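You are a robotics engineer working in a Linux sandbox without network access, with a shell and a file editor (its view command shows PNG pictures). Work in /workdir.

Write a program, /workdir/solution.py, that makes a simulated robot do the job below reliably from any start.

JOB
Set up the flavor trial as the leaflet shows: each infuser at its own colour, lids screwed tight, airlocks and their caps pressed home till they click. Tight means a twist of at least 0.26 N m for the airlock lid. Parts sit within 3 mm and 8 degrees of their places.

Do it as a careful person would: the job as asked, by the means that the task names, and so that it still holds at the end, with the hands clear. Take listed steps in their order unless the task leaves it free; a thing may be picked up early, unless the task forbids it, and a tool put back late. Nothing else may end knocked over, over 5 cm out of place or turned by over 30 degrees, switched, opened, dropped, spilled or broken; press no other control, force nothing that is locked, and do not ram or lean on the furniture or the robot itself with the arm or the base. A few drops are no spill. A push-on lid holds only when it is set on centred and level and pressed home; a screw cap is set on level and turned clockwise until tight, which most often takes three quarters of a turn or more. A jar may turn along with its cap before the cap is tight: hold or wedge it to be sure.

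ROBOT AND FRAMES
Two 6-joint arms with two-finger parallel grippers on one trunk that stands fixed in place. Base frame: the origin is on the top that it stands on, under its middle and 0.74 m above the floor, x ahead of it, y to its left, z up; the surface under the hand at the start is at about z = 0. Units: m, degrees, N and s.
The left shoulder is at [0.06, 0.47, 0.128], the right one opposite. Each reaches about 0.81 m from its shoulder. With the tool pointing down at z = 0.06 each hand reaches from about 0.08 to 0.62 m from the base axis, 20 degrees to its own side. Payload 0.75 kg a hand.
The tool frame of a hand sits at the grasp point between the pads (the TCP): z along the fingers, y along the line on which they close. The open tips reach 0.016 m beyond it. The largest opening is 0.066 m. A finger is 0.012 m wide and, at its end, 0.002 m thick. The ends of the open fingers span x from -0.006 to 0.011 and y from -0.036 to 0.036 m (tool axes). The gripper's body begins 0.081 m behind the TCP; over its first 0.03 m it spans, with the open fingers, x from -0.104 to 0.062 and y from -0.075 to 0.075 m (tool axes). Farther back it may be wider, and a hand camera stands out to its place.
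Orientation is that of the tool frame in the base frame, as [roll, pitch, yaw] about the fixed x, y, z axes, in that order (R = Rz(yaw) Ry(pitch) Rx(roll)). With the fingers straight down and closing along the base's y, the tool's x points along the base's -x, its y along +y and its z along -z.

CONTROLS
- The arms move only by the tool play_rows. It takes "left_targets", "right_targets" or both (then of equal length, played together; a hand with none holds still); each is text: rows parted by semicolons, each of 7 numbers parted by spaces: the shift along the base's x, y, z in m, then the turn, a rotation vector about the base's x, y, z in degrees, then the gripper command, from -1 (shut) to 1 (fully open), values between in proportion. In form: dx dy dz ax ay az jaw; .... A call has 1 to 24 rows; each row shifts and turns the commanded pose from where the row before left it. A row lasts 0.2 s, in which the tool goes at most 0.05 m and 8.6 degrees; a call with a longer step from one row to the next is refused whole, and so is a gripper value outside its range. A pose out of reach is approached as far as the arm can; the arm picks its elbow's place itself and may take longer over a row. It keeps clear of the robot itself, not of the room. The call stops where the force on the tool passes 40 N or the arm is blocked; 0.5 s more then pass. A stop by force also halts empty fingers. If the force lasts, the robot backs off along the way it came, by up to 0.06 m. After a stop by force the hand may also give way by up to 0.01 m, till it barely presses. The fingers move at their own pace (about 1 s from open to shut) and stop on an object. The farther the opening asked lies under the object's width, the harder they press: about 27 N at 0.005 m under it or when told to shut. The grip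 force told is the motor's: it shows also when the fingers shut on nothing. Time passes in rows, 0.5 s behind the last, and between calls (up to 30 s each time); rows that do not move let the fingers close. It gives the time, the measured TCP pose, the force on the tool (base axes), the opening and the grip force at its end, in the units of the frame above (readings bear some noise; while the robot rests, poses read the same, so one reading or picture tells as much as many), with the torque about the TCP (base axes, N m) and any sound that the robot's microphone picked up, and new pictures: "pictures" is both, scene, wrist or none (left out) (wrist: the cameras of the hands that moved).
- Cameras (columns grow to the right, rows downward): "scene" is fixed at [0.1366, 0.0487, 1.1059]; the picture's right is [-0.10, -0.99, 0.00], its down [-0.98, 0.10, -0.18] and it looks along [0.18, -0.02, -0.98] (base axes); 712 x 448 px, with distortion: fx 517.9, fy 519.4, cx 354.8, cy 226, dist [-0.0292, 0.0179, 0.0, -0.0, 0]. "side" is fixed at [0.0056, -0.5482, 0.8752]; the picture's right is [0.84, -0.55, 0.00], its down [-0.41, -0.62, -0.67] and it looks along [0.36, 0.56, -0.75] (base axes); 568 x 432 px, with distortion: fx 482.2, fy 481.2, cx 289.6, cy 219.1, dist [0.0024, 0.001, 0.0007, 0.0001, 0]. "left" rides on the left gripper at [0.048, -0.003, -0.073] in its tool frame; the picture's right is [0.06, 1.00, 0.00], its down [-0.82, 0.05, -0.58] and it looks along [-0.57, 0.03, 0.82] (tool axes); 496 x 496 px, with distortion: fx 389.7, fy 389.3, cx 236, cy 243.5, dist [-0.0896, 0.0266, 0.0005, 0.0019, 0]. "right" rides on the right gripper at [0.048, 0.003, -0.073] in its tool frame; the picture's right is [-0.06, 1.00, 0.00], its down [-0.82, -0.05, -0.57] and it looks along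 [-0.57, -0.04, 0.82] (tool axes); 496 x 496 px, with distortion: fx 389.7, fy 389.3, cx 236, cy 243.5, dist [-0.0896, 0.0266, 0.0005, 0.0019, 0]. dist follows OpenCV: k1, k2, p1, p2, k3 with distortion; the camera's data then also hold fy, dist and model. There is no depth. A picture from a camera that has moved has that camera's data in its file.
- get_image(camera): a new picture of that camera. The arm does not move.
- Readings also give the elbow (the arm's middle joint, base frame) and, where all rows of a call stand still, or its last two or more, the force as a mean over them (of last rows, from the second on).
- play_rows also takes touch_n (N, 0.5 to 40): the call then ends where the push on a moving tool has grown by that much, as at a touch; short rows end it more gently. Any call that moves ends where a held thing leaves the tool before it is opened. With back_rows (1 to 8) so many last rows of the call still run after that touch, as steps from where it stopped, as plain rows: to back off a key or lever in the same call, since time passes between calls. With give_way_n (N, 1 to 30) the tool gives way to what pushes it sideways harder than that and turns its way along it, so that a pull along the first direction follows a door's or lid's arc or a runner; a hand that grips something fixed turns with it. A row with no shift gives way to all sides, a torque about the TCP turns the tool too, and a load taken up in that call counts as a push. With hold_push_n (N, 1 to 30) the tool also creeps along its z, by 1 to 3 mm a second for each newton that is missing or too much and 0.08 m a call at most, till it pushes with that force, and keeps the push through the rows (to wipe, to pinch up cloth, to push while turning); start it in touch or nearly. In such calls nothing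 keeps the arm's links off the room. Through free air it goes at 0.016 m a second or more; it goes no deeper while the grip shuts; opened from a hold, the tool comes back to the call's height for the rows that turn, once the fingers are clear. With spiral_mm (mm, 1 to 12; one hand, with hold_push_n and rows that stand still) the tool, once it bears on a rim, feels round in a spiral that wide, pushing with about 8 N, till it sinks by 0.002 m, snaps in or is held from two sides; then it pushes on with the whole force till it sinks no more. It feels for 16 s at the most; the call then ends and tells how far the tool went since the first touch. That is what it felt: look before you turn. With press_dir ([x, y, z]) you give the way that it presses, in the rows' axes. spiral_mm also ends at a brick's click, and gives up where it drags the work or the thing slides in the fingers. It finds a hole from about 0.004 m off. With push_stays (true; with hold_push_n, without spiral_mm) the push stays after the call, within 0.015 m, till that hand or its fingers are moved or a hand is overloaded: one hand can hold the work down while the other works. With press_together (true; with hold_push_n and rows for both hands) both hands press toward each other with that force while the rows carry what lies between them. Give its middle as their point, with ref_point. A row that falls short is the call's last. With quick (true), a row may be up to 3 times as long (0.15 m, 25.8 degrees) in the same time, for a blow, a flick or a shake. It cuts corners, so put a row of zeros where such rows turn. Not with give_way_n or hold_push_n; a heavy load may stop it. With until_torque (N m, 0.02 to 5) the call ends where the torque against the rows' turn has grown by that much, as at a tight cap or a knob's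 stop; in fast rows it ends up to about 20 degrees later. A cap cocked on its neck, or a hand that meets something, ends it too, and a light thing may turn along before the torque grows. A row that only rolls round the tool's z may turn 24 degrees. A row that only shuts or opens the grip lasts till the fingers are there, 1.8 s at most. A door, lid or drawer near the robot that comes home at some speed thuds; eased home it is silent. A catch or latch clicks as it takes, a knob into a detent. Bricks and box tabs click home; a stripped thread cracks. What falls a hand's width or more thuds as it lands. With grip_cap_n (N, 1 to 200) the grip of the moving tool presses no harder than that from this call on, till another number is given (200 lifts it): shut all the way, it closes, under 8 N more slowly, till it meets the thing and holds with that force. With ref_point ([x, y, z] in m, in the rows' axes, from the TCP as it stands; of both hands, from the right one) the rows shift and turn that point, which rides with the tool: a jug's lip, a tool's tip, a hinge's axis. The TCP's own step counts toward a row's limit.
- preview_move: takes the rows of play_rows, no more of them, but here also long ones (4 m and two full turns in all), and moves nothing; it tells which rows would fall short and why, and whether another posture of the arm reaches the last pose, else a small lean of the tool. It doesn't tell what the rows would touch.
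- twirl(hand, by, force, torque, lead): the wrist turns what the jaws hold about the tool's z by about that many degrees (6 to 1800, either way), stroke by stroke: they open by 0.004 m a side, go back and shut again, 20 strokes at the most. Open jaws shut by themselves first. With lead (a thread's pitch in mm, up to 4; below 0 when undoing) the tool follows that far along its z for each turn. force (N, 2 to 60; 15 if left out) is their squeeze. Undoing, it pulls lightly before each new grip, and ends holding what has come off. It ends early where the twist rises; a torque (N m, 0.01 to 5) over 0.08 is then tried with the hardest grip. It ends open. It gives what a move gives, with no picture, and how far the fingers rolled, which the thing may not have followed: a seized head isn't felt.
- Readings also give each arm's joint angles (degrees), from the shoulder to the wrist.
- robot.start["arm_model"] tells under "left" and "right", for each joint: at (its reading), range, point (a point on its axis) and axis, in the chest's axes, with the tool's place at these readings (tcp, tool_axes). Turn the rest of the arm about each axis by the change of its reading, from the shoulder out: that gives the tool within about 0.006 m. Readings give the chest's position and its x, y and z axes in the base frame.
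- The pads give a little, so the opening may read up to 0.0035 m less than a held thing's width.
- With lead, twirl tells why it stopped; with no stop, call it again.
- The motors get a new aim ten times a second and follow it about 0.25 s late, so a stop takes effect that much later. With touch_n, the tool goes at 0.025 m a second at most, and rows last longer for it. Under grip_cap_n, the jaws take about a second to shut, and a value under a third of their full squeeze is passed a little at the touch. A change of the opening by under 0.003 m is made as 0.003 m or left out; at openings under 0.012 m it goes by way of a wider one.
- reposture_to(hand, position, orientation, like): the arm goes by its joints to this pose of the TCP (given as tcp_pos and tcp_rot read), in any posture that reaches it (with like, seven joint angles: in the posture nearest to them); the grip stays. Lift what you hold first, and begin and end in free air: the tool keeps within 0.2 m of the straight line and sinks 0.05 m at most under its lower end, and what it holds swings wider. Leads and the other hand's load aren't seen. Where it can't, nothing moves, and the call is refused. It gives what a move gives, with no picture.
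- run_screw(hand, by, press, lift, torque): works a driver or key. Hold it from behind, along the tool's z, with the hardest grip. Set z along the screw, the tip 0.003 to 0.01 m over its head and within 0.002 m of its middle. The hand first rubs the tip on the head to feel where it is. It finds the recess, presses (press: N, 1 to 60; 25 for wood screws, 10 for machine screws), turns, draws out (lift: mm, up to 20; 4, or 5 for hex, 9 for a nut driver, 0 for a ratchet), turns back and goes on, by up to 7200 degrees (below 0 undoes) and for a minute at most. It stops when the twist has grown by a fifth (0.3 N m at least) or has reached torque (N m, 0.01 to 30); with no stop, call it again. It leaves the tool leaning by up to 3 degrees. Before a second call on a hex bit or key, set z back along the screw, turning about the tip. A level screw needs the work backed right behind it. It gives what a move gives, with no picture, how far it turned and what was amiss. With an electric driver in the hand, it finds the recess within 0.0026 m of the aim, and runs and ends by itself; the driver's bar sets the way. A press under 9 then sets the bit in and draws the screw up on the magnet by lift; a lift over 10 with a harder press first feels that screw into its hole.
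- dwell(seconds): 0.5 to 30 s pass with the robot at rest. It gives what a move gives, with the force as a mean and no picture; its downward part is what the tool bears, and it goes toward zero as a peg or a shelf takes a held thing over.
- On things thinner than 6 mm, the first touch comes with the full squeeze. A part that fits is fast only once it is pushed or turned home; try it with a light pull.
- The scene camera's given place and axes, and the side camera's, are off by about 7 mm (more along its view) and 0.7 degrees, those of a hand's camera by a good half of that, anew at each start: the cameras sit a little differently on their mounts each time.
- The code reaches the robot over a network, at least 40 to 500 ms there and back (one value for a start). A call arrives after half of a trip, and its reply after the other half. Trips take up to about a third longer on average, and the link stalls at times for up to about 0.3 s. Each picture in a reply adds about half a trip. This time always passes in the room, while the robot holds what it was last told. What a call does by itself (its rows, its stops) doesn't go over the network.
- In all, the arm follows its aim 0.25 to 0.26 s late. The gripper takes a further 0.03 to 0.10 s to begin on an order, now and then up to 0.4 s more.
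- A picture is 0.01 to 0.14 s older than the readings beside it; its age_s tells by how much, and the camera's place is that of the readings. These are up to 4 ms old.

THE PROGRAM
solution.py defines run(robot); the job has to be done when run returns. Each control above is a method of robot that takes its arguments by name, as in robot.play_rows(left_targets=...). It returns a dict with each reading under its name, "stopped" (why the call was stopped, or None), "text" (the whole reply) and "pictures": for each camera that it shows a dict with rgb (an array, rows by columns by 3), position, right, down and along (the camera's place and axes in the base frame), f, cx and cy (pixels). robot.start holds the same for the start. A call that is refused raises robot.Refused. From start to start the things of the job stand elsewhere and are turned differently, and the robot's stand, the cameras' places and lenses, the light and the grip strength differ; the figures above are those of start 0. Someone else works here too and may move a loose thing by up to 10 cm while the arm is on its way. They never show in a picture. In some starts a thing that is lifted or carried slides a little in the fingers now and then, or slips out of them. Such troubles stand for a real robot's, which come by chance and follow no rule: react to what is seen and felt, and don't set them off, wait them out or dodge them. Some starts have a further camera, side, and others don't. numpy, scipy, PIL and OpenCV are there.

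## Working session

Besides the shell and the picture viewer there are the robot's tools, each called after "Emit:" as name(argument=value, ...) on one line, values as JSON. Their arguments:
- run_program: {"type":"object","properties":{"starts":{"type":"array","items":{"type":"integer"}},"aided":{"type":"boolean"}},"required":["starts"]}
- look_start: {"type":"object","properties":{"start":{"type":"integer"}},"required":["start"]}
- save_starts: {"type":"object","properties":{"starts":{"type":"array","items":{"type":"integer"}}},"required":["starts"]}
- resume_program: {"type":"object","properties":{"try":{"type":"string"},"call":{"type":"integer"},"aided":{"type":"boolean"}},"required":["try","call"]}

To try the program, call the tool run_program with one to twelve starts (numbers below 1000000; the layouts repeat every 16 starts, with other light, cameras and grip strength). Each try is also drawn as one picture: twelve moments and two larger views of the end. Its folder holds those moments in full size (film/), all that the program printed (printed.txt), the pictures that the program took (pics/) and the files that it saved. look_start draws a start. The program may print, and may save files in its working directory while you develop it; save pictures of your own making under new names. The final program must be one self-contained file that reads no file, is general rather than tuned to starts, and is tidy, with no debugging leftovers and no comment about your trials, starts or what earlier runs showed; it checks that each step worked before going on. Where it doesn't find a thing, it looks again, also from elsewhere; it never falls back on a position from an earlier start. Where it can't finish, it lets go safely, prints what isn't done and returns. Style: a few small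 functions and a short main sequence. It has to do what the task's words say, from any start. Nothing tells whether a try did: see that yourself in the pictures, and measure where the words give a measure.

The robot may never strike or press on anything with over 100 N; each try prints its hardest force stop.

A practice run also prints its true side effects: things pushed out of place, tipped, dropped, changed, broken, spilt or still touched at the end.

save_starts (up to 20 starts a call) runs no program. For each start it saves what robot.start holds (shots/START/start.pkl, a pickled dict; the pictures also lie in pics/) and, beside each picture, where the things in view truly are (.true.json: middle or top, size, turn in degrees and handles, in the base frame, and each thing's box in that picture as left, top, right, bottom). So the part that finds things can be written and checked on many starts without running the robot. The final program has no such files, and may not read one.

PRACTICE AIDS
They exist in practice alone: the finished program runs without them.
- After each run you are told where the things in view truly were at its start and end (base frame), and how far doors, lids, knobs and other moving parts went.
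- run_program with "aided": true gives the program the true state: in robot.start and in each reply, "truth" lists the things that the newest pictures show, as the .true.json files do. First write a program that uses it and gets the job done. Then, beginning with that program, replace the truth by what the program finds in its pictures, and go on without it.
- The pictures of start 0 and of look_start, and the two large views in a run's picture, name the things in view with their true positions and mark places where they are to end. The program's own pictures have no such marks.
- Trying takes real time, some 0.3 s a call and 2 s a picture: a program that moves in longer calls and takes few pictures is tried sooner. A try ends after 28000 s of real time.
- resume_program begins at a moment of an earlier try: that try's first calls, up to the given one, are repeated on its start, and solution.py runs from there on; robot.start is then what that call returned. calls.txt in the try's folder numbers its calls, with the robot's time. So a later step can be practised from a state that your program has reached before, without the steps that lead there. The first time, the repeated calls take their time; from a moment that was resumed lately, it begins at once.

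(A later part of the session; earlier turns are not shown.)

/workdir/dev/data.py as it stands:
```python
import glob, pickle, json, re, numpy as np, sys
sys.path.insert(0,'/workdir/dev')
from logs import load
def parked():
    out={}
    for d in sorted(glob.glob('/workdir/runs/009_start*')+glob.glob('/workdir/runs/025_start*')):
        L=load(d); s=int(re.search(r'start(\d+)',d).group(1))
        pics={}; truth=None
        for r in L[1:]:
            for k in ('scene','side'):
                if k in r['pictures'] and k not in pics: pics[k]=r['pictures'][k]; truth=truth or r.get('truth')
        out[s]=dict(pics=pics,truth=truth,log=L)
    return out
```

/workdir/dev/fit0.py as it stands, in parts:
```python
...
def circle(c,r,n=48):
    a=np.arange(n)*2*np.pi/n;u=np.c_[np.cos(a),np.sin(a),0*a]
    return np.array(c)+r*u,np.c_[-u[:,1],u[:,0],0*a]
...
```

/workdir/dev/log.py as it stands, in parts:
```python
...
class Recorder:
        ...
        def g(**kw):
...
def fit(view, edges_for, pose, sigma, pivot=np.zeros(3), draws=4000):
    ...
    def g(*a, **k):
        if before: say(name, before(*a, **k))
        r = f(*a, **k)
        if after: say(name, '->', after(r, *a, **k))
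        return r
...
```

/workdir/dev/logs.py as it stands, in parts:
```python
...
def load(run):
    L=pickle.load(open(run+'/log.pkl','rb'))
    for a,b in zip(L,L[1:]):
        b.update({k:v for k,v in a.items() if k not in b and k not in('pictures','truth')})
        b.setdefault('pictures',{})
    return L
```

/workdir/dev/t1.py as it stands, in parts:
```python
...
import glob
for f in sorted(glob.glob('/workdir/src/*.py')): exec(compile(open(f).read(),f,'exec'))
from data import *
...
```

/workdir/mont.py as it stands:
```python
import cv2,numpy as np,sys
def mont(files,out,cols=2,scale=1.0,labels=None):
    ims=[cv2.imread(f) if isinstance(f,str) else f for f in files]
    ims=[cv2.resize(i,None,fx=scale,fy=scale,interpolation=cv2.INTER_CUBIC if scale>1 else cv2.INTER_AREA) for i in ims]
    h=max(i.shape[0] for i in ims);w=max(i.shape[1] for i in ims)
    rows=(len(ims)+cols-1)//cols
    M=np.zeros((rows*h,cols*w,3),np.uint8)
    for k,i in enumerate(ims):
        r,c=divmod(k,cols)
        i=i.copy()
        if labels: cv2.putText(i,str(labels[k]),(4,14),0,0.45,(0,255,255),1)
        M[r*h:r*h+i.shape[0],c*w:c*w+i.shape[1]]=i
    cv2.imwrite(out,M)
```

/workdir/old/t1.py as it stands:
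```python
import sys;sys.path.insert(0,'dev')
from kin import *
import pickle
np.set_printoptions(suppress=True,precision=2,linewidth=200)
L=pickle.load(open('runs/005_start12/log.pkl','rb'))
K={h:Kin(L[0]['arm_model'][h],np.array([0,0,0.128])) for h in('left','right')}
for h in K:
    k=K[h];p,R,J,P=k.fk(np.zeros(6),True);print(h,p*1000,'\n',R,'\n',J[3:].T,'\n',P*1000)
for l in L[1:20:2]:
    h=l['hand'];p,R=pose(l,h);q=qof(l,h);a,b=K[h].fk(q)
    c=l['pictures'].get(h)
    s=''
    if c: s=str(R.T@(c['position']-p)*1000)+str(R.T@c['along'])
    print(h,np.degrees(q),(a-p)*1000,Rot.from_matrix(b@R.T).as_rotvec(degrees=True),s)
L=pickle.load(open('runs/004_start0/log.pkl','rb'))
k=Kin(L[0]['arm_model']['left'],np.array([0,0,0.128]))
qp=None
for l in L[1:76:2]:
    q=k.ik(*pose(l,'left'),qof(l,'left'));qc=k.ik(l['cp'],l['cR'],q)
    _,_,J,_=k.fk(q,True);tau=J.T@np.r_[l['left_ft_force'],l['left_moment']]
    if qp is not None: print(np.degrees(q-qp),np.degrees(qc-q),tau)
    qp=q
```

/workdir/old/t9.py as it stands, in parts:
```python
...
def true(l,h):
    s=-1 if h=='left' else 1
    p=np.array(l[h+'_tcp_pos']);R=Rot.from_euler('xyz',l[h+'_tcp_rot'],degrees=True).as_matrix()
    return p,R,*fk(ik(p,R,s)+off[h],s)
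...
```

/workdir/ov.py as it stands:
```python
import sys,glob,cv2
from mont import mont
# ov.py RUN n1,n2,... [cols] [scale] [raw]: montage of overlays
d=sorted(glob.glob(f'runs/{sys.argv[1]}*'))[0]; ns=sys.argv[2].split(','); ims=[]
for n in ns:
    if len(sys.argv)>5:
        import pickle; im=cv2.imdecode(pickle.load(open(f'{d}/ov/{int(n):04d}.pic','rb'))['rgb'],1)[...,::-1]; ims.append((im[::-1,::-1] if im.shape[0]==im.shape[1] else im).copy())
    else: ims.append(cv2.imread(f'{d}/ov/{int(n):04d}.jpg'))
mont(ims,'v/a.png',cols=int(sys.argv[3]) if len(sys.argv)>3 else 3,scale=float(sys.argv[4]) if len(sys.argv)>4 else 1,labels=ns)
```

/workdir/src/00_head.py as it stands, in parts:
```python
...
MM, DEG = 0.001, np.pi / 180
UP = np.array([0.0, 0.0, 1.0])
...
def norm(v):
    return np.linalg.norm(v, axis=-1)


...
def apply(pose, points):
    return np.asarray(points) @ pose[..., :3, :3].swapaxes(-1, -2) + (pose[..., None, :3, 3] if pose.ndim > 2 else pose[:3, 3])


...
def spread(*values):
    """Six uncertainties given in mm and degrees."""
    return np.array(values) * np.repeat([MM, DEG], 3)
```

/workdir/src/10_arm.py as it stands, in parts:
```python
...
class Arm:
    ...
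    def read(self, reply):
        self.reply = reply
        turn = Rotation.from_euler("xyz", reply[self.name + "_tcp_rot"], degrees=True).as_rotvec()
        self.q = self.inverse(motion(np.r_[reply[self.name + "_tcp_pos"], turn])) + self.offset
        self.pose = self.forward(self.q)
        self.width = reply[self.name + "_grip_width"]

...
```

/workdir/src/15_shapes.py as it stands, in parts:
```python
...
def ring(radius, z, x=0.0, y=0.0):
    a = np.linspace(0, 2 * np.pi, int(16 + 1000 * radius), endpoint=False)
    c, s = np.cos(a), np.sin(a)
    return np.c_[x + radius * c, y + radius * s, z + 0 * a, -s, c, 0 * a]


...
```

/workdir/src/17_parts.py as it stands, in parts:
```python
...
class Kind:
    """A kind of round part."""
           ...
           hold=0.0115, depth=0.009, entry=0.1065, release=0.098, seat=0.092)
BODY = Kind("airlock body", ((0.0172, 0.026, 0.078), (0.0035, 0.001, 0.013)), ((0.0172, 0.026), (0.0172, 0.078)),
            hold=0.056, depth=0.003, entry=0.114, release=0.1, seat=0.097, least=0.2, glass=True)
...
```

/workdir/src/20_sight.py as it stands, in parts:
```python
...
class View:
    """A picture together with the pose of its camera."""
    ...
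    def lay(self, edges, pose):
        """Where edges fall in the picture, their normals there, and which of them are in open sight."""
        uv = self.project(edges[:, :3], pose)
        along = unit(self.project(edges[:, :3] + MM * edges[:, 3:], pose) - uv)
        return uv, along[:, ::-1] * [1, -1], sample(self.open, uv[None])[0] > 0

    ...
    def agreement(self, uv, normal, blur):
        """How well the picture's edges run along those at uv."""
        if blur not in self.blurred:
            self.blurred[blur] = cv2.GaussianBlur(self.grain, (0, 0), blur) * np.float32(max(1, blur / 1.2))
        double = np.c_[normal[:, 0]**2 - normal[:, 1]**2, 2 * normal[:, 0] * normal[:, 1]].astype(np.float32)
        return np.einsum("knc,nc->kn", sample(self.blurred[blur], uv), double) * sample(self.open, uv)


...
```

```bash
cd /workdir && cat runs/033_start16/dev.txt | cut -c1-230
```

```text
[360] === advance lid t 573
[360] screw_down lid slot 1
[364]   fit check_seat lid 0.69/1.00 moved [-1.5  0.8  3.2] tilt 0.3 | err [-0.7  2.1 -0.8] tilt 0
[370] reach_in -> [-0.1  0.3  0.2] F [ 1.7 -0.7  3.6] Mz -0.09 w 64.1 g 0
[372] twist -> 0.15 lean 0.0 q6 -95 off [ 0.2 -0.2] z 113.7 F [ 4.4 -6.5 11.3] Mz 0.15 w 54.5 g 31 | lid [333, 63, 108]/0 rel 313 jar -40 holder [329, 39] -90
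[373] twist -> 0.17 lean 0.0 q6 -33 off [-0.  -0.4] z 113.2 F [ 3.3 -2.4 10.8] Mz 0.17 w 54.5 g 30 | lid [333, 63, 108]/0 rel 252 jar -40 holder [329, 39] -90
[374] twist -> 0.19 lean 0.0 q6 28 off [-0.3 -0.2] z 112.5 F [ 1.2 -0.6  8.7] Mz 0.19 w 54.5 g 30 | lid [333, 63, 107]/0 rel 192 jar -41 holder [329, 39] -90
[375] twist -> 0.13 lean 0.0 q6 89 off [-0.4 -0.5] z 111.8 F [-0.3  0.6  9.8] Mz 0.13 w 54.5 g 31 | lid [333, 62, 106]/0 rel 132 jar -42 holder [329, 39] -90
[376] twist -> 0.14 lean 0.0 q6 149 off [-0.1 -0.2] z 111.0 F [ 1.8 -1.1  8.4] Mz 0.14 w 54.5 g 30 | lid [333, 62, 106]/0 rel 72 jar -43 holder [329, 39] -90
[383]   fit check_seat lid 0.68/1.00 moved [-1.7  1.3  0. ] tilt 0.7 | err [-0.9  2.6 -1. ] tilt 0
[388] reach_in -> [-0.3  0.4 -0.5] F [ 1.6 -1.6  3.8] Mz -0.10 w 65.5 g 0
[390] twist -> 0.14 lean 0.0 q6 -95 off [0.2 0.1] z 111.1 F [-1.3  1.7  5.7] Mz 0.14 w 55.1 g 30 | lid [332, 63, 105]/0 rel 11 jar -43 holder [329, 39] -90
[391] twist -> 0.19 lean 0.0 q6 -34 off [ 0.2 -0.1] z 110.4 F [-0.5  1.   7.3] Mz 0.19 w 55.1 g 31 | lid [332, 64, 104]/0 rel 310 jar -43 holder [329, 39] -90
[392] twist -> 0.16 lean 0.0 q6 27 off [ 0.1 -0.2] z 109.7 F [-0.3  1.9  8.4] Mz 0.16 w 55.1 g 31 | lid [333, 64, 104]/1 rel 250 jar -44 holder [329, 39] -90
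[393] twist -> 0.29 lean 0.0 q6 88 off [-0.5 -1. ] z 108.5 F [ 4.6 -6.  11.9] Mz 0.29 w 55.1 g 30 | lid [333, 63, 103]/0 rel 190 jar -45 holder [329, 40] -90
[394] twist -> 0.22 lean 0.0 q6 149 off [-0.9 -0.8] z 108.1 F [ 3.7 -7.7 11.7] Mz 0.22 w 55.1 g 30 | lid [333, 62, 103]/0 rel 190 jar -106 holder [329, 40] -90
[401]   fit check_seat lid 0.69/1.00 moved [-1.9  0.5 -2.2] tilt 0.5 | err [-1.1  2.9 -0.2] tilt 0
[405] reach_in -> [-0.4  0.6 -1.1] F [ 2.1 -0.9  3.2] Mz -0.11 w 66.1 g 0
[407] twist -> 0.32 lean 4.5 q6 -150 off [ 0.9 -3.5] z 109.0 F [-8.1 14.9  5.1] Mz 0.34 w 55.4 g 31 | lid [333, 57, 104]/3 rel 189 jar -111 holder [329, 40] -90
[408] twist -> 0.47 lean 5.2 q6 -144 off [ 1.3 -4. ] z 109.1 F [-8.2 15.6  4.5] Mz 0.49 w 55.4 g 31 | lid [333, 57, 104]/4 rel 188 jar -117 holder [329, 39] -90
[409] twist -> 0.15 lean 0.0 q6 -134 off [1.2 2.1] z 107.7 F [  6.7 -10.7   5.7] Mz 0.15 w 55.4 g 31 | lid [333, 63, 103]/0 rel 188 jar -124 holder [329, 39] -90
[412] === advance lid t 668
[412] pick_up lid right slot 0 tilt 36 head 70 open 66 cost 6.6 turn 70 at [ 574. -142.   11.]
[418]   fit examine lid 0.60/1.00 moved [0.9 2.4 2.4] tilt 0.2
[423] reach_in -> [0.  0.8 0.7] F [-12.1  -7.2   1.8] Mz 0.13 w 65.8 g 0
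[424]   fit examine lid 0.48/0.93 moved [ 0.3  0.4 -0.4] tilt 0.2
[425] pick_up -> lid right slot 0 tilt 36 head 70 open 66 cost 5.1 turn 70 at [ 575.2 -139.2   13. ] F [-9.4 -5.7  1.2] Mz 0.11 w 55.4 g 31 grasp off [ 3.8 -1.   8.2]
[428]   fit see_held lid 0.44/0.80 moved [-0.8  1.1  1.1] tilt 2.7
[428]   fit see_place holder 0.71/0.05 moved [-0.3 -0.7 -0.2] tilt 0.0 | err [ 0.5  1.5 -0.2] tilt 0
[428]   fit see_place infuser 0.62/0.58 moved [0.1 0.  0.6] tilt 0.2 | err [0.2 1.7 0.6] tilt 0
[435] lower -> False s(2.9,-0.4,-3.2) s(-0.0,-0.4,-3.9) s(-0.7,0.8,-0.6) s(-0.6,0.4,0.6) 106(-2.1,0.8,2.1|2) 103(-1.8,1.4,4.8|6)
[438]   fit see_held lid 0.44/0.80 moved [-0.  -0.2  0.1] tilt 0.3
[438]   fit see_place holder 0.75/0.06 moved [ 0.4 -0.9  0.1] tilt 0.0 | err [1.2 1.3 0.1] tilt 0
[438]   fit see_place infuser 0.58/0.42 moved [0.9 0.  0.4] tilt 0.4 | err [1.  1.6 0.4] tilt 0
[445] lower -> False s(1.7,-0.1,-2.5) s(-1.3,0.1,-1.2) s(0.6,0.3,-0.1) 106(-0.4,0.5,-0.1|2) 103(-0.3,0.7,3.5|4) 100(0.3,1.3,5.8|7)
[448]   fit see_held lid 0.42/0.81 moved [ 0.8  2.5 -0.5] tilt 1.0
[448]   fit see_place holder 0.77/0.07 moved [ 0.2 -1.   0.1] tilt 0.0 | err [0.9 1.2 0.1] tilt 0
[448]   fit see_place infuser 0.63/0.33 moved [ 0.2 -0.1  0.3] tilt 0.3 | err [0.3 1.5 0.3] tilt 0
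[448] !!! MISHAP the infuser is not seen in its place
[448] set_down lid
[451]   fit see_held lid 0.45/0.81 moved [-0.5  1.8 -1.9] tilt 3.0
[457] === advance lid t 747
[457] pick_up lid left slot 0 tilt 0 head 50 open 66 cost 1.2 turn 50 at [100. 140.  11.]
[464]   fit examine lid 0.69/1.00 moved [-4.7  1.6 -1.5] tilt 0.0 | err [-0.7  0.6 -1.5] tilt 0
[469] reach_in -> [-0.3  0.9  0.3] F [ 0.6 -1.6  3.1] Mz -0.06 w 66.1 g 0
[470]   fit examine lid 0.57/0.95 moved [0.3 0.7 0.1] tilt 0.1 | err [-0.4  1.3 -1.4] tilt 0
[471] pick_up -> lid left slot 0 tilt 0 head 50 open 66 cost 0.3 turn 50 at [ 95.6 142.3   9.6] F [0.  3.2 2.6] Mz -0.05 w 54.5 g 31 grasp off [ 2.7 -1.3  8.2]
[474]   fit see_held lid 0.62/0.89 moved [-0.7  0.9  1.7] tilt 1.5 | err [-0.1  2.3  0.8] tilt 0
[474]   fit see_place holder 0.76/0.05 moved [-0.4  0.   0.1] tilt 0.0 | err [0.3 2.2 0.1] tilt 0
[474]   fit see_place infuser 0.73/0.67 moved [-1.1  0.9 -0.1] tilt 0.7 | err [-1.   2.5 -0.1] tilt 0
[482] lower -> True s(-1.3,-0.8,1.4) s(0.8,-0.4,-0.0) s(-0.1,-0.5,-0.4) 106(-0.6,-0.1,-0.6|4) 103(-0.7,0.3,-0.8|4) 100(-0.4,0.1,-0.2|8) 96(-0.7,-0.6,2.9|11)
[486]   fit check_seat lid 0.72/1.00 moved [-1.2 -1.1  2.9] tilt 0.9 | err [-1.3  2.6 -1.2] tilt 0
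[486] === advance lid t 795
[486] screw_down lid slot 0
[489]   fit check_seat lid 0.70/1.00 moved [-3.2  0.7  3.5] tilt 1.0 | err [-2.1  3.3 -0.5] tilt 0
[493] reach_in -> [-0.9 -0.2 -0.5] F [ 1.2 -0.6  3.4] Mz -0.11 w 66.1 g 0
[495] twist -> 0.14 lean 0.0 q6 -94 off [1.  0.5] z 114.7 F [ 0.2 -0.4  6.5] Mz 0.14 w 55.1 g 31 | lid [331, 157, 108]/0 rel 29 jar -171 holder [328, 39] -90
[496] twist -> 0.13 lean 0.0 q6 -34 off [ 0.2 -0.2] z 114.2 F [-1.3  2.7  5.5] Mz 0.13 w 55.1 g 30 | lid [331, 158, 108]/1 rel 328 jar -171 holder [328, 39] -90
[497] twist -> 0.14 lean 0.0 q6 28 off [ 0.1 -0.7] z 113.5 F [ 2.3 -2.5  8.5] Mz 0.14 w 55.1 g 31 | lid [331, 159, 107]/1 rel 267 jar -171 holder [328, 39] -90
[498] twist -> 0.12 lean 0.0 q6 88 off [-1.1 -1.1] z 112.5 F [ 2.4 -3.1  8.6] Mz 0.12 w 55.1 g 31 | lid [332, 158, 106]/0 rel 208 jar -172 holder [328, 39] -90
[499] twist -> 0.17 lean 0.0 q6 149 off [-1.3  0.4] z 111.9 F [-0.6  0.1  8.4] Mz 0.17 w 55.1 g 31 | lid [332, 158, 106]/0 rel 148 jar -173 holder [328, 39] -90
[506]   fit check_seat lid 0.69/1.00 moved [-3.4  1.2 -0. ] tilt 1.0 | err [-2.3  2.9 -1. ] tilt 0
[509] reach_in -> [-0.4  1.   0.1] F [ 0.7 -0.8  4.1] Mz -0.06 w 66.1 g 0
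[511] twist -> 0.10 lean 0.0 q6 -94 off [0.  0.2] z 110.6 F [ 1.7 -0.3  9.8] Mz 0.10 w 54.2 g 31 | lid [331, 158, 105]/0 rel 88 jar -174 holder [328, 39] -90
[512] twist -> 0.14 lean 0.0 q6 -34 off [ 0.5 -0.7] z 109.7 F [-0.2  1.7  7.6] Mz 0.14 w 54.2 g 31 | lid [331, 158, 105]/1 rel 27 jar -174 holder [328, 39] -90
[513] twist -> 0.15 lean 0.0 q6 28 off [ 0.2 -1.4] z 109.2 F [ 3.1 -3.  10.3] Mz 0.15 w 54.2 g 31 | lid [331, 158, 104]/0 rel 326 jar -174 holder [328, 40] -90
[514] twist -> 0.24 lean 0.0 q6 88 off [-0.8 -1.5] z 108.3 F [ 2.5 -2.5 11.4] Mz 0.24 w 54.2 g 31 | lid [331, 158, 103]/0 rel 266 jar -175 holder [328, 40] -90
[515] twist -> 0.24 lean 0.0 q6 149 off [-0.7 -0.8] z 108.2 F [ 0.8 -0.4 12.4] Mz 0.24 w 54.2 g 31 | lid [332, 157, 103]/0 rel 265 jar 126 holder [328, 40] -90
[522]   fit check_seat lid 0.72/1.00 moved [-2.6  0.4 -2.5] tilt 0.8 | err [-1.5  3.  -0.5] tilt 0
[527] reach_in -> [-0.8  1.3  1.3] F [ 0.7 -1.4  3.7] Mz -0.04 w 66.1 g 0
[529] twist -> 0.41 lean 4.5 q6 -152 off [ 0.  -3.9] z 107.9 F [-6.4  9.4  8.8] Mz 0.44 w 54.5 g 31 | lid [332, 153, 104]/3 rel 264 jar 121 holder [328, 40] -90
[530] twist -> 0.40 lean 5.2 q6 -145 off [ 0.5 -5.1] z 108.3 F [-5.2  7.5  8.4] Mz 0.43 w 54.5 g 31 | lid [332, 152, 104]/4 rel 264 jar 114 holder [328, 39] -90
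[531] twist -> 0.32 lean 6.0 q6 -138 off [ 1.3 -6.1] z 108.4 F [-3.2  7.2  8.8] Mz 0.35 w 54.5 g 31 | lid [333, 151, 104]/4 rel 264 jar 107 holder [328, 39] -90
[532] twist -> 0.42 lean 6.8 q6 -132 off [ 1.5 -6.6] z 108.3 F [-7.1 11.4  8.5] Mz 0.44 w 54.5 g 31 | lid [333, 151, 104]/5 rel 264 jar 100 holder [328, 39] -90
[533] twist -> 0.64 lean 7.5 q6 -125 off [ 2.7 -6.1] z 108.3 F [-7.3 11.8  8. ] Mz 0.65 w 54.5 g 31 | lid [334, 152, 104]/4 rel 263 jar 95 holder [328, 39] -90
[534] twist -> 0.15 lean 0.0 q6 -113 off [-0.2  0.8] z 106.8 F [ 4.9 -7.   6. ] Mz 0.15 w 54.5 g 31 | lid [331, 158, 103]/0 rel 262 jar 86 holder [328, 39] -90
[537] === advance airlock body t 884
[537] pick_up airlock body right slot 2 tilt -42 head 71 open 50 cost 4.8 turn 250 at [228.  -62.   17.2]
[544]   fit examine body 0.47/1.00 moved [-0.5 -8.   3.2] tilt 89.2
[544]   fit refine holder 0.48/0.76 moved [-2.2  0.4 -1.6] tilt 0.1 | err [-0.5  2.6 -1.6] tilt 0
[548] reach_in -> [ 3.   1.7 -0.3] F [-3.5 -6.   3.5] Mz 0.01 w 49.9 g 0
[549]   fit examine body 0.50/0.96 moved [ 0.2  1.  -2.3] tilt 88.8
[549]   fit refine holder 0.56/0.44 moved [-0.2  0.5 -2.1] tilt 0.2 | err [-0.6  3.1 -3.7] tilt 0
[550] pick_up -> airlock body right slot 2 tilt -42 head 70 open 50 cost 3.9 turn 250 at [227.7 -69.   18.1] F [-1.5 -4.   1.8] Mz 0.07 w 34.2 g 31 grasp off [ 2.2 -1.5  4.5]
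[554]   fit see_held body 0.58/0.89 moved [ 1.  -1.9 -0.8] tilt 1.3
[554]   fit see_place holder 0.67/0.25 moved [ 0.9 -4.8  0.9] tilt 0.2 | err [ 0.3 -1.6 -2.8] tilt 0
[554]   fit see_place lid 0.76/0.97 moved [-0.1  0.6  1.1] tilt 0.6 | err [ 0.8 -2.  -1.4] tilt 0
[559] lower -> False s(1.0,-2.3,1.7) s(0.8,1.4,1.0) s(0.2,0.5,0.7) 114(0.8,1.7,4.8|8)
[562]   fit see_held body 0.58/0.89 moved [-0.1 -0.2  0.2] tilt 0.4
[562]   fit see_place holder 0.62/0.28 moved [ 0.3  0.5 -1. ] tilt 0.0 | err [ 0.6 -1.2 -1. ] tilt 0
[562]   fit see_place lid 0.80/0.96 moved [-0.2  0.1  0.2] tilt 0.4 | err [ 1.  -2.2 -0.7] tilt 0
[572] lower -> False s(0.5,-1.7,2.2) s(0.3,1.2,0.6) s(0.3,-0.6,-1.5) s(0.4,0.0,1.3) 114(-0.4,-0.7,0.8|5) 110(-0.0,-0.6,0.4|5) 106(-0.1,-0.3,-0.0|4) 102(0.0,0.1,2.1|6) 98(0.4,0.6,5.8|8)
[575]   fit see_held body 0.53/0.89 moved [ 0.3  0.3 -0.3] tilt 0.5
[575]   fit see_place holder 0.64/0.27 moved [ 0.1  0.8 -0.8] tilt 0.0 | err [ 0.7 -0.4 -0.8] tilt 0
[575]   fit see_place lid 0.80/1.00 moved [-0.1  0.4  0.6] tilt 0.6 | err [ 1.2 -1.2 -0.2] tilt 0
[581] lower -> False s(0.9,-2.8,2.3) s(0.0,1.4,-0.0) s(0.2,0.1,0.8) 114(0.4,0.8,2.9|6) 110(1.0,1.4,6.9|10)
[584]   fit see_held body 0.50/0.89 moved [ 0.3  0.2 -0.3] tilt 0.2
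[584]   fit see_place holder 0.61/0.27 moved [-0.4 -0.6 -1.3] tilt 0.0 | err [ 0.3 -1.  -1.3] tilt 0
[584]   fit see_place lid 0.81/1.00 moved [-0.   0.2  0.2] tilt 0.5 | err [ 0.9 -2.  -1.1] tilt 0
[594] lower -> True s(0.5,-1.0,2.6) s(-0.2,1.0,0.4) s(0.6,0.1,1.1) s(-0.1,0.5,-0.1) 114(0.3,1.7,3.8|7) 110(-0.7,0.7,-0.5|4) 106(-0.7,1.1,-1.0|5) 102(0.1,1.7,2.0|6) 98(1.1,1.8,5.4|7)
[598]   fit check_seat body 0.32/1.00 moved [ 0.1 -1.4  6.3] tilt 0.9
[598] === advance airlock body t 975
[598] press_home airlock body slot 2
[601]   fit check_seat body 0.37/1.00 moved [-0.6  3.7  5.2] tilt 0.7
[602]    press None [ 0.3 -0.5 29.8] F [ 8.8 13.5  5.9] Mz 0.12 w 13.9 g 0
[607]    press None [-0.5  0.8  1.6] F [ 9.  13.8  3.3] Mz 0.04 w 13.9 g 0
[608]    press 8 [-1.7 -1.3 -0.5] F [-1.6 -4.3  6.5] Mz -0.08 w 13.3 g 0
[609]    press 13 [-1.5 -1.  -0.8] F [ 0.9  0.1 15.5] Mz -0.10 w 13.3 g 0
[610]    HEARD ['heard: snap']
[610]    press 18 [-1.3 -1.2 -1.7] F [-4.4 -8.2 16. ] Mz -0.06 w 13.3 g 0
[611]    press 18 [-1.4 -0.6 -1.2] F [ 3.2  2.7 -3.5] Mz 0.09 w 13.6 g 0
[612]    press 18 [-2.1 -1.5 38. ] F [ -9.2 -15.8  -6.7] Mz 0.11 w 13.9 g 0
[612] === advance airlock body t 996
[612] pick_up airlock body left slot 0 tilt -55 head -157 open 50 cost 5.1 turn 230 at [492.  204.   17.2]
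[619]   fit examine body 0.37/1.00 moved [-10.   -0.1   2.8] tilt 88.7 | err [-2.   3.9  2. ] tilt 90
[619]   fit refine holder 0.40/0.66 moved [ 0.7  1.8 -0.3] tilt 0.0 | err [ 1.   0.8 -0.3] tilt 0
[619]   fit refine body 0.54/0.81 moved [-1.1 -1.9  3.7] tilt 90.2 | err [1.9 4.1 2.9] tilt 90
[625] reach_in -> [ 1.6 -2.  -0.3] F [15.8 -5.2 -0.8] Mz 0.01 w 50.2 g 1
[626]   fit examine body 0.49/0.92 moved [2.9 2.2 1.5] tilt 88.9 | err [0.9 6.1 3.4] tilt 90
[626]   fit refine holder 0.53/0.54 moved [ 2.2  0.3 -0.5] tilt 0.0 | err [ 2.5 -0.8 -0.5] tilt 0
[626]   fit refine body 0.57/0.72 moved [-1.1  0.5 -0.9] tilt 90.0 | err [0.8 4.6 2. ] tilt 90
[627] pick_up -> airlock body left slot 0 tilt -55 head -160 open 50 cost 3.4 turn 230 at [484.9 206.1  21.4] F [ 5.6 -1.3  0.6] Mz 0.09 w 34.2 g 31 grasp off [ 5.4 -0.9 -1.2]
[630]   fit see_held body 0.53/0.76 moved [ 0.2 -0.3 -0.9] tilt 0.4 | err [-4.2  0.3  2.8] tilt 1
[630]   fit see_place holder 0.55/0.07 moved [-3.5  2.7 -0.4] tilt 0.0 | err [-1.   2.  -0.9] tilt 0
[630]   fit see_place lid 0.80/1.00 moved [-3.3  2.5 -0.8] tilt 1.9 | err [-3.4  1.1 -1.3] tilt 0
[640] lower -> True s(1.9,2.5,-1.0) s(-1.1,-1.2,2.7) s(0.1,-1.3,1.1) s(0.1,-0.1,1.6) 114(0.0,-0.3,0.1|4) 110(-0.1,-0.2,-0.5|4) 106(-0.5,-0.3,-0.5|3) 102(-0.1,-1.0,-0.2|4) 98(-0.0,-1.0,3.5|8)
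[644]   fit check_seat body 0.48/1.00 moved [ 1.4 -1.   0.3] tilt 0.7 | err [-2.3  0.2  0. ] tilt 0
[644] === advance airlock body t 1048
[644] press_home airlock body slot 0
[647]   fit check_seat body 0.47/1.00 moved [-2.8  3.4  5.8] tilt 0.5 | err [-2.9  2.   6.4] tilt 0
[648]    press None [-0.1  0.1 27.7] F [  7.4 -10.2   3. ] Mz 0.05 w 13.9 g 0
[651]    press None [0.1 0.2 0.3] F [ 1.3 -0.3  3.9] Mz -0.10 w 13.9 g 0
[652]    press 8 [-0.4 -0.2 -0.7] F [ 1.6 -0.3 11. ] Mz -0.03 w 13.6 g 0
[653]    press 13 [-0.2 -0.7 -1.1] F [ 4.2 -2.3 19.4] Mz -0.08 w 13.3 g 0
[654]    press 18 [-0.5 -1.1 -1.7] F [ 3.4 -2.4 22.2] Mz -0.09 w 13.3 g 0
[655]    HEARD ['heard: snap']
[655]    press 23 [-0.6 -1.3 -2.4] F [ 0.4  0.4 27.1] Mz -0.04 w 13.0 g 0
[656]    press 23 [-1.7 -1.8  0.1] F [-2.3  3.8 -3.9] Mz -0.06 w 13.9 g 0
[657]    press 23 [-3.5 -2.6 35.3] F [ 0.4  0.5 -5.2] Mz 0.02 w 13.9 g 0
[657] === advance airlock body t 1068
[657] pick_up airlock body left slot 1 tilt -42 head -70 open 43 cost 4.8 turn 190 at [407.8 166.6  20. ]
[660]   fit examine body 0.38/1.00 moved [-0.2 -6.6 -0.6] tilt 87.5
[660]   fit refine holder 0.39/0.59 moved [-3.2  0.1 -1. ] tilt 0.1 | err [-0.6 -0.6 -1.6] tilt 0
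[660]   fit refine rack 0.57/0.63 moved [-0.6  2.1 -0.7] tilt 0.0
[665] reach_in -> [-0.3 -2.  -0.2] F [1.5 0.1 4.1] Mz -0.06 w 42.9 g 0
[666]   fit examine body 0.35/0.91 moved [-0.4 -1.5  2.6] tilt 88.6
[666]   fit refine rack 0.55/0.44 moved [ 1.   0.1 -0.2] tilt 0.0
[667] !!! MISHAP the airlock body is not between the fingers as it should be
[667] END t 1083 real 571
```

```bash
cd /workdir && grep -E "^(60[2-9]|61[0-2]|64[89]|65[0-9]|66[0-9]) " runs/033_start16/calls.log | cut -c1-200; python3 ov.py 033 660,666,598,601,644,647 3 1
```

```text
602 r press_home<advance [334.1 -38.5 210.1] F [ 8.8 13.5  5.9] w 13.9 lid[332, -32, 103]/0/0 jar[332, -32, 56]/0/58
603 r settle<press_home [335.8 -38.7 197.3] F [6.8 9.3 1.5] w 13.9 lid[332, -32, 103]/0/0 jar[332, -32, 56]/0/58
604 r settle<press_home [332.3 -37.4 203.7] F [5.6 7.4 2.8] w 13.9 lid[332, -32, 103]/0/0 jar[332, -32, 56]/0/58
605 r settle<press_home [334.6 -37.8 198.6] F [12.3 14.9  6. ] w 13.9 lid[332, -32, 103]/0/0 jar[332, -32, 56]/0/58
606 r settle<press_home [332.5 -38.5 202.6] F [3.5 5.  0.4] w 13.9 lid[332, -32, 103]/0/0 jar[332, -32, 56]/0/58
607 r press_home<advance [333.1 -37.1 181.9] F [ 9.  13.8  3.3] w 13.9 lid[332, -32, 103]/0/0 jar[332, -32, 56]/0/58
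608 r press_home<advance [331.9 -39.2 179.9] F [-1.6 -4.3  6.5] w 13.3 lid[332, -32, 103]/0/0 jar[332, -32, 55]/0/58
609 r press_home<advance [332.1 -38.9 179.5] F [ 0.9  0.1 15.5] w 13.3 lid[332, -32, 103]/0/0 jar[332, -32, 55]/0/58
610 r press_home<advance [332.2 -39.1 178.6] F [-4.4 -8.2 16. ] w 13.3 lid[332, -32, 103]/0/0 jar[332, -32, 55]/0/58
611 r press_home<advance [332.2 -38.5 179.1] F [ 3.2  2.7 -3.5] w 13.6 lid[331, -32, 103]/1/0 jar[332, -32, 56]/1/58
612 r press_home<advance [331.7 -39.5 218.3] F [ -9.2 -15.8  -6.7] w 13.9 lid[332, -32, 103]/0/0 jar[332, -32, 56]/0/58
648 l press_home<advance [331.6 152.5 208.9] F [  7.4 -10.2   3. ] w 13.9 bod[332, 158, 137]/0/-120 lid[332, 158, 103]/0/-11 inf[332, 158, 83]/0/-104
649 l settle<press_home [332.  152.4 202.9] F [ 2.1 -0.4  1.7] w 13.9 bod[332, 158, 137]/0/-120 lid[332, 158, 103]/0/-11 inf[332, 158, 83]/0/-104
650 l settle<press_home [332.2 152.5 201.6] F [ 0.8 -1.2  3.5] w 13.9 bod[332, 158, 137]/0/-120 lid[332, 158, 103]/0/-11 inf[332, 158, 83]/0/-104
651 l press_home<advance [331.8 152.6 181.4] F [ 1.3 -0.3  3.9] w 13.9 bod[332, 158, 137]/0/-120 lid[332, 158, 103]/0/-11 inf[332, 158, 83]/0/-104
652 l press_home<advance [331.3 152.1 180.4] F [ 1.6 -0.3 11. ] w 13.6 bod[331, 158, 137]/0/-119 lid[332, 158, 103]/0/-11 inf[332, 158, 82]/0/-104
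653 l press_home<advance [331.5 151.6 180. ] F [ 4.2 -2.3 19.4] w 13.3 bod[331, 158, 137]/0/-119 lid[332, 158, 103]/0/-11 inf[332, 158, 82]/0/-104
654 l press_home<advance [331.2 151.2 179.4] F [ 3.4 -2.4 22.2] w 13.3 bod[331, 157, 137]/1/-119 lid[332, 158, 103]/0/-11 inf[332, 158, 82]/0/-104
655 l press_home<advance [331.1 151.  178.7] F [ 0.4  0.4 27.1] w 13.0 bod[331, 157, 136]/1/-119 lid[331, 158, 103]/0/-11 inf[332, 158, 82]/0/-104
656 l press_home<advance [330.  150.5 181.2] F [-2.3  3.8 -3.9] w 13.9 bod[331, 157, 136]/1/-118 lid[331, 157, 103]/1/-11 inf[332, 157, 83]/1/-104
657 l press_home<advance [328.1 149.8 216.4] F [ 0.4  0.5 -5.2] w 13.9 bod[332, 158, 136]/0/-118 lid[332, 158, 103]/0/-11 inf[332, 158, 83]/0/-104
658 l travel<pick_up [423.1 221.7  69. ] F [ 1.6 -0.5  3. ] w 42.9
659 l travel<pick_up [422.2 220.2  55.1] F [1.9 0.1 3.8] w 42.9
661 l reach_in<pick_up [419.7 197.8  45.2] F [-9.3  2.2  1. ] w 42.9
662 l settle<reach_in [422.7 201.2  44.1] F [ 3.2 -1.2  1.5] w 42.9
663 l settle<reach_in [421.5 199.9  49.1] F [3.1 0.2 3.2] w 42.9
664 l settle<reach_in [421.1 199.4  47.5] F [1.6 0.4 3.5] w 42.9
665 l reach_in<pick_up [407.3 172.9  21.1] F [1.5 0.1 4.1] w 42.9
667 l grip<pick_up [406.1 171.9  19.2] F [ 2.7 -1.   3.5] w 0.0
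```

View /workdir/v/a.png

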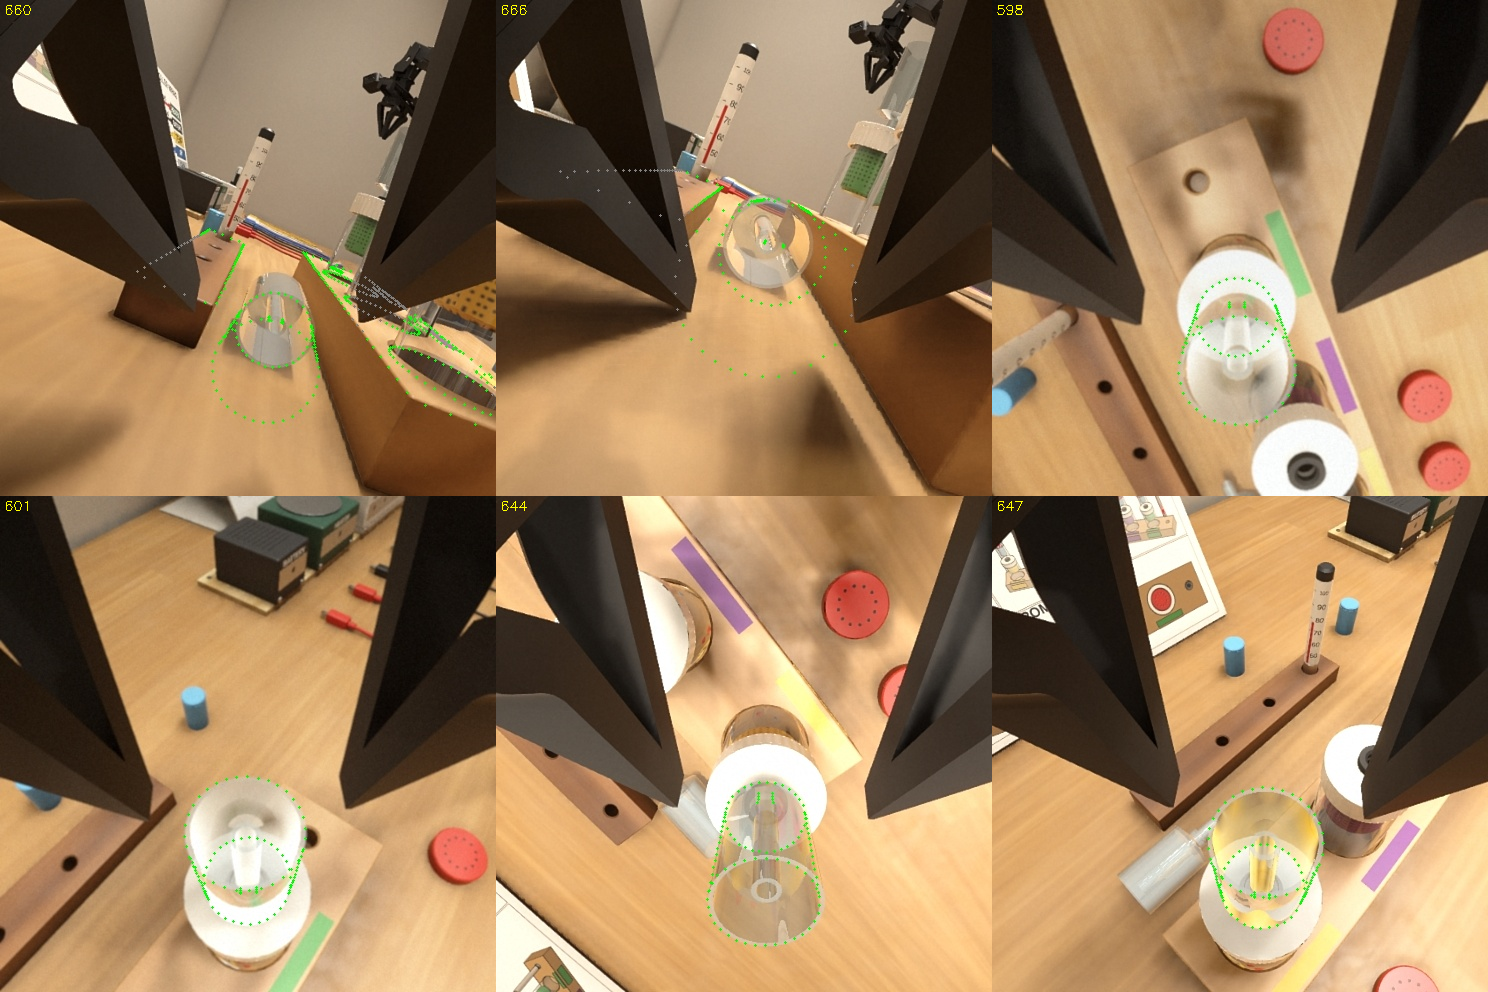

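```bash
cd /workdir && python3 - <<'E'
import pickle,cv2,numpy as np
ims=[]
for n,(x,y) in ((647,(275,350)),(601,(245,340)),(644,(270,385)),(666,(272,245))):
    im=cv2.imdecode(pickle.load(open(f'runs/033_start16/ov/{n:04d}.pic','rb'))['rgb'],1)[...,::-1][::-1,::-1]
    ov=cv2.imread(f'runs/033_start16/ov/{n:04d}.jpg')
    ims.append(np.vstack([cv2.resize(a[y-80:y+80,x-80:x+80],None,fx=2.5,fy=2.5,interpolation=cv2.INTER_CUBIC) for a in (im,ov)]))
cv2.imwrite('v/a.png',np.hstack(ims))
E
python3 - <<'E'
import json,glob
d=json.load(open('/workdir/shots/0/pics/000_scene.true.json')) if glob.glob('/workdir/shots/0/pics/000_scene.true.json') else None
print([t for t in (d if isinstance(d,list) else d.get('things',d)) if 'body' in t['name']][:1])
E
```

```text
[{'name': 'airlock body', 'centre': [0.407, 0.162, 0.018], 'size': [0.036, 0.036, 0.078], 'yaw': -157.0, 'tilt': 90, 'foot_top_z': [0.0, 0.036], 'box': [266, 188, 304, 206]}]
```

View /workdir/v/a.png

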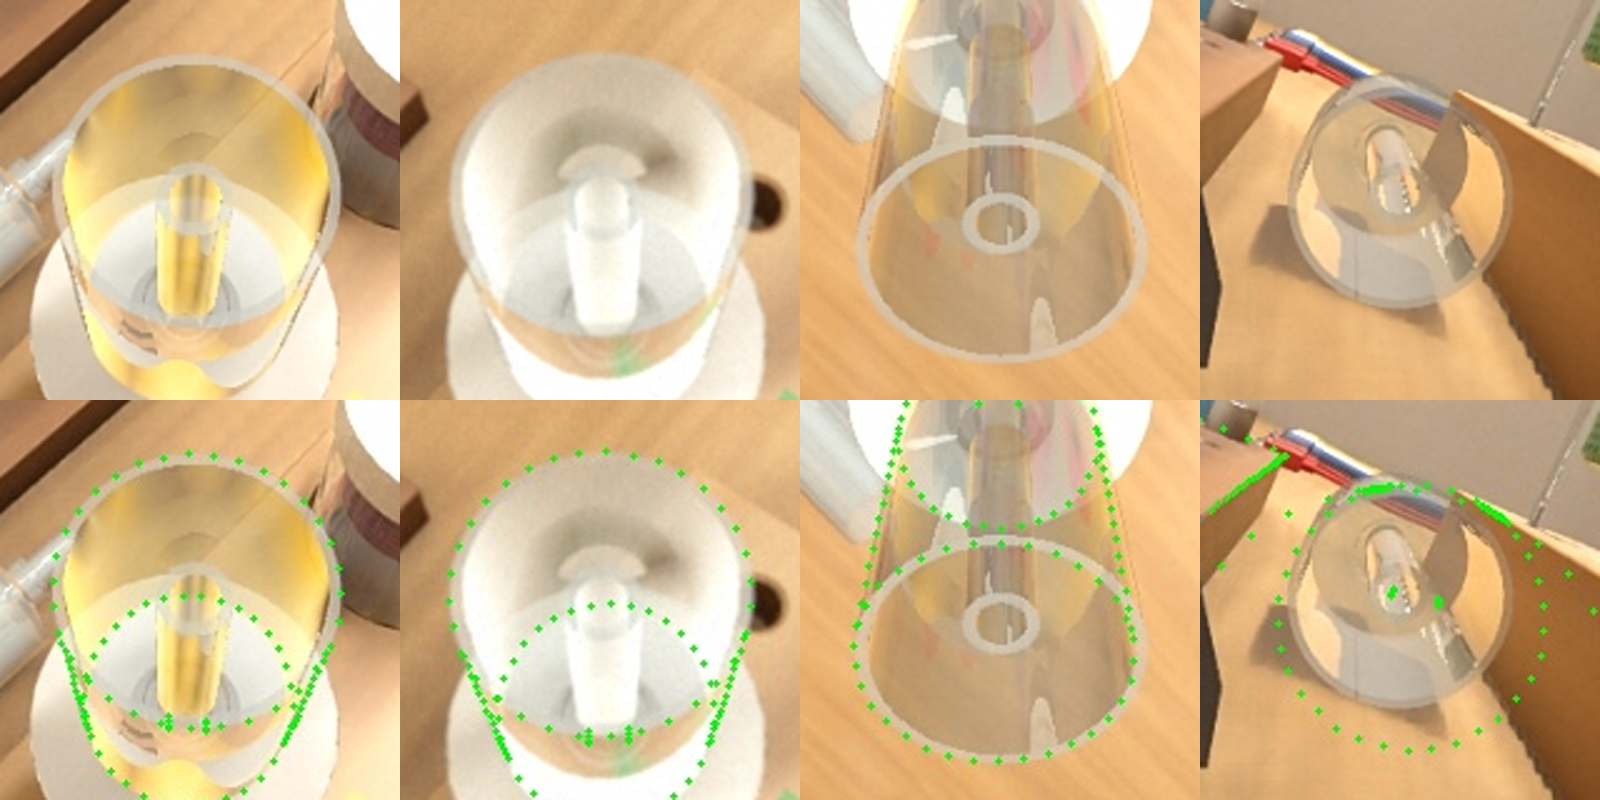

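```bash
cd /workdir && cat dev/t1.py; cat > dev/lib.py <<'E'
import glob,pickle,json,sys
exec(''.join(open(f).read() for f in sorted(glob.glob('/workdir/src/*.py'))))
np.set_printoptions(suppress=True, precision=1, linewidth=220)
def load_fits(run):
    d=sorted(glob.glob(f'/workdir/runs/{run}*'))[0]; F=pickle.load(open(d+'/fits.pkl','rb'))
    for f in F: f['dir']=d
    return F
def view_of(f):
    p=pickle.load(open('%s/ov/%04d.pic'%(f['dir'],f['n']),'rb')); p['rgb']=cv2.imdecode(p['rgb'],1)
    v=View(p,f['cam']); v.open=cv2.imdecode(f['open'],0); return v
def draw(v,edges_for,pose,col=(0,255,0),im=None):
    im=v.rgb[...,::-1].copy() if im is None else im
    uv,_,seen=v.lay(edges_for((inv(pose)@v.pose)[:3,3]),pose)
    for p,s in zip(uv,seen):
        if abs(p).max()<5000: cv2.circle(im,(int(round(p[0])),int(round(p[1]))),1,col if s else (128,128,128),-1)
    return im
E
cat > dev/t13.py <<'E'
exec(open('/workdir/dev/lib.py').read())
F=[f for f in load_fits('033') if f['kind']=='airlock body' and f['n']<660]
K=Kind('b',((0.018,0.027,0.078),),((0.018,0.078),(0.0166,0.078)),0,0,0,0,0,glass=True)
rs=np.arange(2,20,.2)*MM; zs=np.arange(0,82,.5)*MM; M=np.zeros((len(zs),len(rs))); W=np.zeros_like(M)
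for f in F:
    v=view_of(f); g=fit(v,K.edges,f['pose'],spread(2,2,3,1.5,1.5,.01),UP*.05)
    c=apply(g.pose,[0,0,.039]); t=f['truth']
    print(f['n'],f['who'],'%.2f -> %.2f'%(f['match'],g.match),(c-apply(f['pose'],[0,0,.039]))*1000,'z %.1f'%(c[2]*1000), (c-t['centre'])*1000 if t and norm(c-t['centre'])<.02 else '')
    for i,z in enumerate(zs):
        for j,r in enumerate(rs):
            e=ring(.03,z); e[:,:2]*=r/.03
            uv,n,s=v.lay(e,g.pose); M[i,j]+=v.agreement(uv[None],n,.6).sum(); W[i,j]+=s.sum()
M/=W+1
from scipy.ndimage import maximum_filter
for i,j in sorted(zip(*np.where((M==maximum_filter(M,(7,5)))&(M>.15))),key=lambda a:-M[a])[:16]: print('r %.1f z %.1f %.2f'%(rs[j]*1000,zs[i]*1000,M[i,j]))
cv2.imwrite('v/a.png',cv2.resize(np.uint8(M.clip(0,.6)/.6*255)[::-1],None,fx=5,fy=5,interpolation=cv2.INTER_NEAREST))
E
python3 dev/t13.py
```

```text
import sys,time; sys.path.insert(0,'/workdir/dev'); sys.path.insert(0,'/workdir')
import glob
for f in sorted(glob.glob('/workdir/src/*.py')): exec(compile(open(f).read(),f,'exec'))
from data import *
from cam0 import Cam
from mont import mont
np.set_printoptions(suppress=True,precision=2,linewidth=200)
class R: pass
def draw(view,edges,pose,im=None,col=(0,255,255),S=1):
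    if im is None: im=cv2.resize(view.rgb[...,::-1].copy(),None,fx=S,fy=S,interpolation=cv2.INTER_CUBIC)
    uv,n,seen=view.lay(edges,pose)
    for p,s in zip(uv,seen):
        if abs(p).max()<5000: cv2.circle(im,(int((p[0]+.5)*S),int((p[1]+.5)*S)),1,col if s else (128,128,128),-1)
    return im
def eye(view,pose): return (inv(pose)@view.pose)[:3,3]
def tpose(t): return shift(*t['centre'][:2],t['foot_top_z'][0])@spin(t['yaw']*DEG)
import pickle
OFF=pickle.load(open('/workdir/dev/offsets.pkl','rb'))
def true_arm(L,s,name):
    r=R(); r.start=L[0]; 
    if 'arm_model' not in L[0] or name not in L[0]['pictures']: r.start=load(f'/workdir/runs/009_start{s}')[0]
    a=Arm(r,name); x=OFF[s][name]; a.offset=x[:6]; a.mount=motion(x[6:],a.mount[:3,3])@a.mount; return a
544 examine 0.47 -> 0.46 [ 2.8  3.6 -2.1] z 18.2 
549 examine 0.50 -> 0.57 [ 1.5  2.9 -1.1] z 17.0 
554 see_held 0.58 -> 0.59 [ 0.2  0.8 -3.3] z 162.0 
562 see_held 0.58 -> 0.59 [ 0.3  0.8 -3.3] z 169.0 
575 see_held 0.53 -> 0.59 [ 0.9  0.9 -3.5] z 168.8 
584 see_held 0.50 -> 0.57 [-0.6  1.8 -3.3] z 166.3 
598 check_seat 0.32 -> 0.41 [ 0.8  1.7 -4.3] z 138.9 
601 check_seat 0.37 -> 0.51 [ 1.4 -1.4 -4.6] z 138.5 
619 examine 0.37 -> 0.53 [ 0.6 -0.6 -0.3] z 19.7 [-1.4  3.3  1.7]
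619 refine 0.54 -> 0.61 [-0.3 -0.3 -0.8] z 20.1 [1.5 3.8 2.1]
626 examine 0.49 -> 0.63 [-2.5 -1.5 -1.7] z 19.7 [-1.6  4.6  1.7]
626 refine 0.57 -> 0.57 [-0.5 -0.2 -1. ] z 19.0 [0.3 4.4 1. ]
630 see_held 0.53 -> 0.70 [ 1.   1.4 -2.9] z 166.9 [-3.2  1.7 -0.1]
644 check_seat 0.48 -> 0.64 [ 0.1  0.8 -1.1] z 135.9 [-2.2  1.1 -1.1]
647 check_seat 0.47 -> 0.59 [ 1.1 -1.4 -5. ] z 138.4 [-1.9  0.6  1.4]
r 18.0 z 78.0 0.62
r 16.6 z 78.0 0.47
r 3.4 z 72.0 0.41
r 5.0 z 72.0 0.32
r 18.0 z 25.0 0.31
```

```bash
cd /workdir && python3 - <<'E'
p='src/17_parts.py'; s=open(p).read()
s=s.replace('''((0.0172, 0.026, 0.078), (0.0035, 0.001, 0.013)), ((0.0172, 0.026), (0.0172, 0.078)),''','''((0.018, 0.025, 0.078), (0.0035, 0.001, 0.013)), ((0.018, 0.025), (0.018, 0.078), (0.0166, 0.078), (0.005, 0.072), (0.0034, 0.072)),''')
open(p,'w').write(s)
E
python3 ov.py 033 424,428,438,448,474,554 3 1; grep -E "^(43[0-6]|44[0-6]) " runs/033_start16/calls.log | cut -c1-200
```

```text
430 r settle<lower [340.6 150.  123.1] F [2.3 1.5 2.8] w 55.4 inf[333, 158, 83]/0/0 jar[333, 157, 56]/0/-169
431 r settle<lower [337.7 150.  122.4] F [ 1.6  2.1 -0.1] w 55.4 inf[333, 158, 83]/0/0 jar[333, 158, 56]/0/-169
432 r settle<lower [337.1 151.2 125.7] F [6.1 9.9 3.6] w 55.4 inf[333, 158, 83]/0/0 jar[333, 158, 56]/0/-169
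433 r settle<lower [337.2 150.8 126.8] F [-1.8 -4.5 -1.4] w 55.4 inf[333, 158, 83]/0/0 jar[333, 158, 56]/0/-169
434 r lower<put_in [335.7 151.2 124.4] F [1.  1.6 1.7] w 55.4 inf[333, 158, 83]/0/0 jar[333, 158, 56]/0/-169
435 r lower<put_in [336.1 151.8 123.6] F [3.9 8.6 6. ] w 55.4 inf[333, 159, 83]/0/0 jar[333, 158, 56]/0/-169
436 r travel<put_in [264.9 -36.3 161.4] F [0.6 3.6 4. ] w 55.4
440 r settle<lower [340.5 150.4 123.6] F [3.4 6.4 3.8] w 55.4 inf[333, 158, 82]/0/0 jar[333, 158, 56]/0/-169
441 r settle<lower [337.4 150.6 124.8] F [4.5 8.7 1.2] w 55.4 inf[333, 158, 83]/0/0 jar[333, 158, 56]/0/-169
442 r settle<lower [339.4 150.8 125.9] F [4.1 7.2 3.8] w 55.4 inf[333, 158, 83]/0/0 jar[333, 158, 56]/0/-169
443 r lower<put_in [338.5 151.  121.9] F [ 0.6 -0.7  1.8] w 55.4 inf[333, 158, 83]/0/0 jar[333, 157, 56]/0/-169
444 r lower<put_in [338.6 151.2 122. ] F [3.1 7.1 4.2] w 55.4 inf[333, 158, 83]/0/0 jar[333, 157, 56]/0/-169
445 r lower<put_in [339.2 151.8 120.8] F [ 5.9 10.8  6.7] w 55.4 inf[333, 159, 82]/0/0 jar[333, 158, 55]/0/-169
446 r travel<put_in [263.7 -40.5 159.2] F [0.3 2.7 3.8] w 55.4
```

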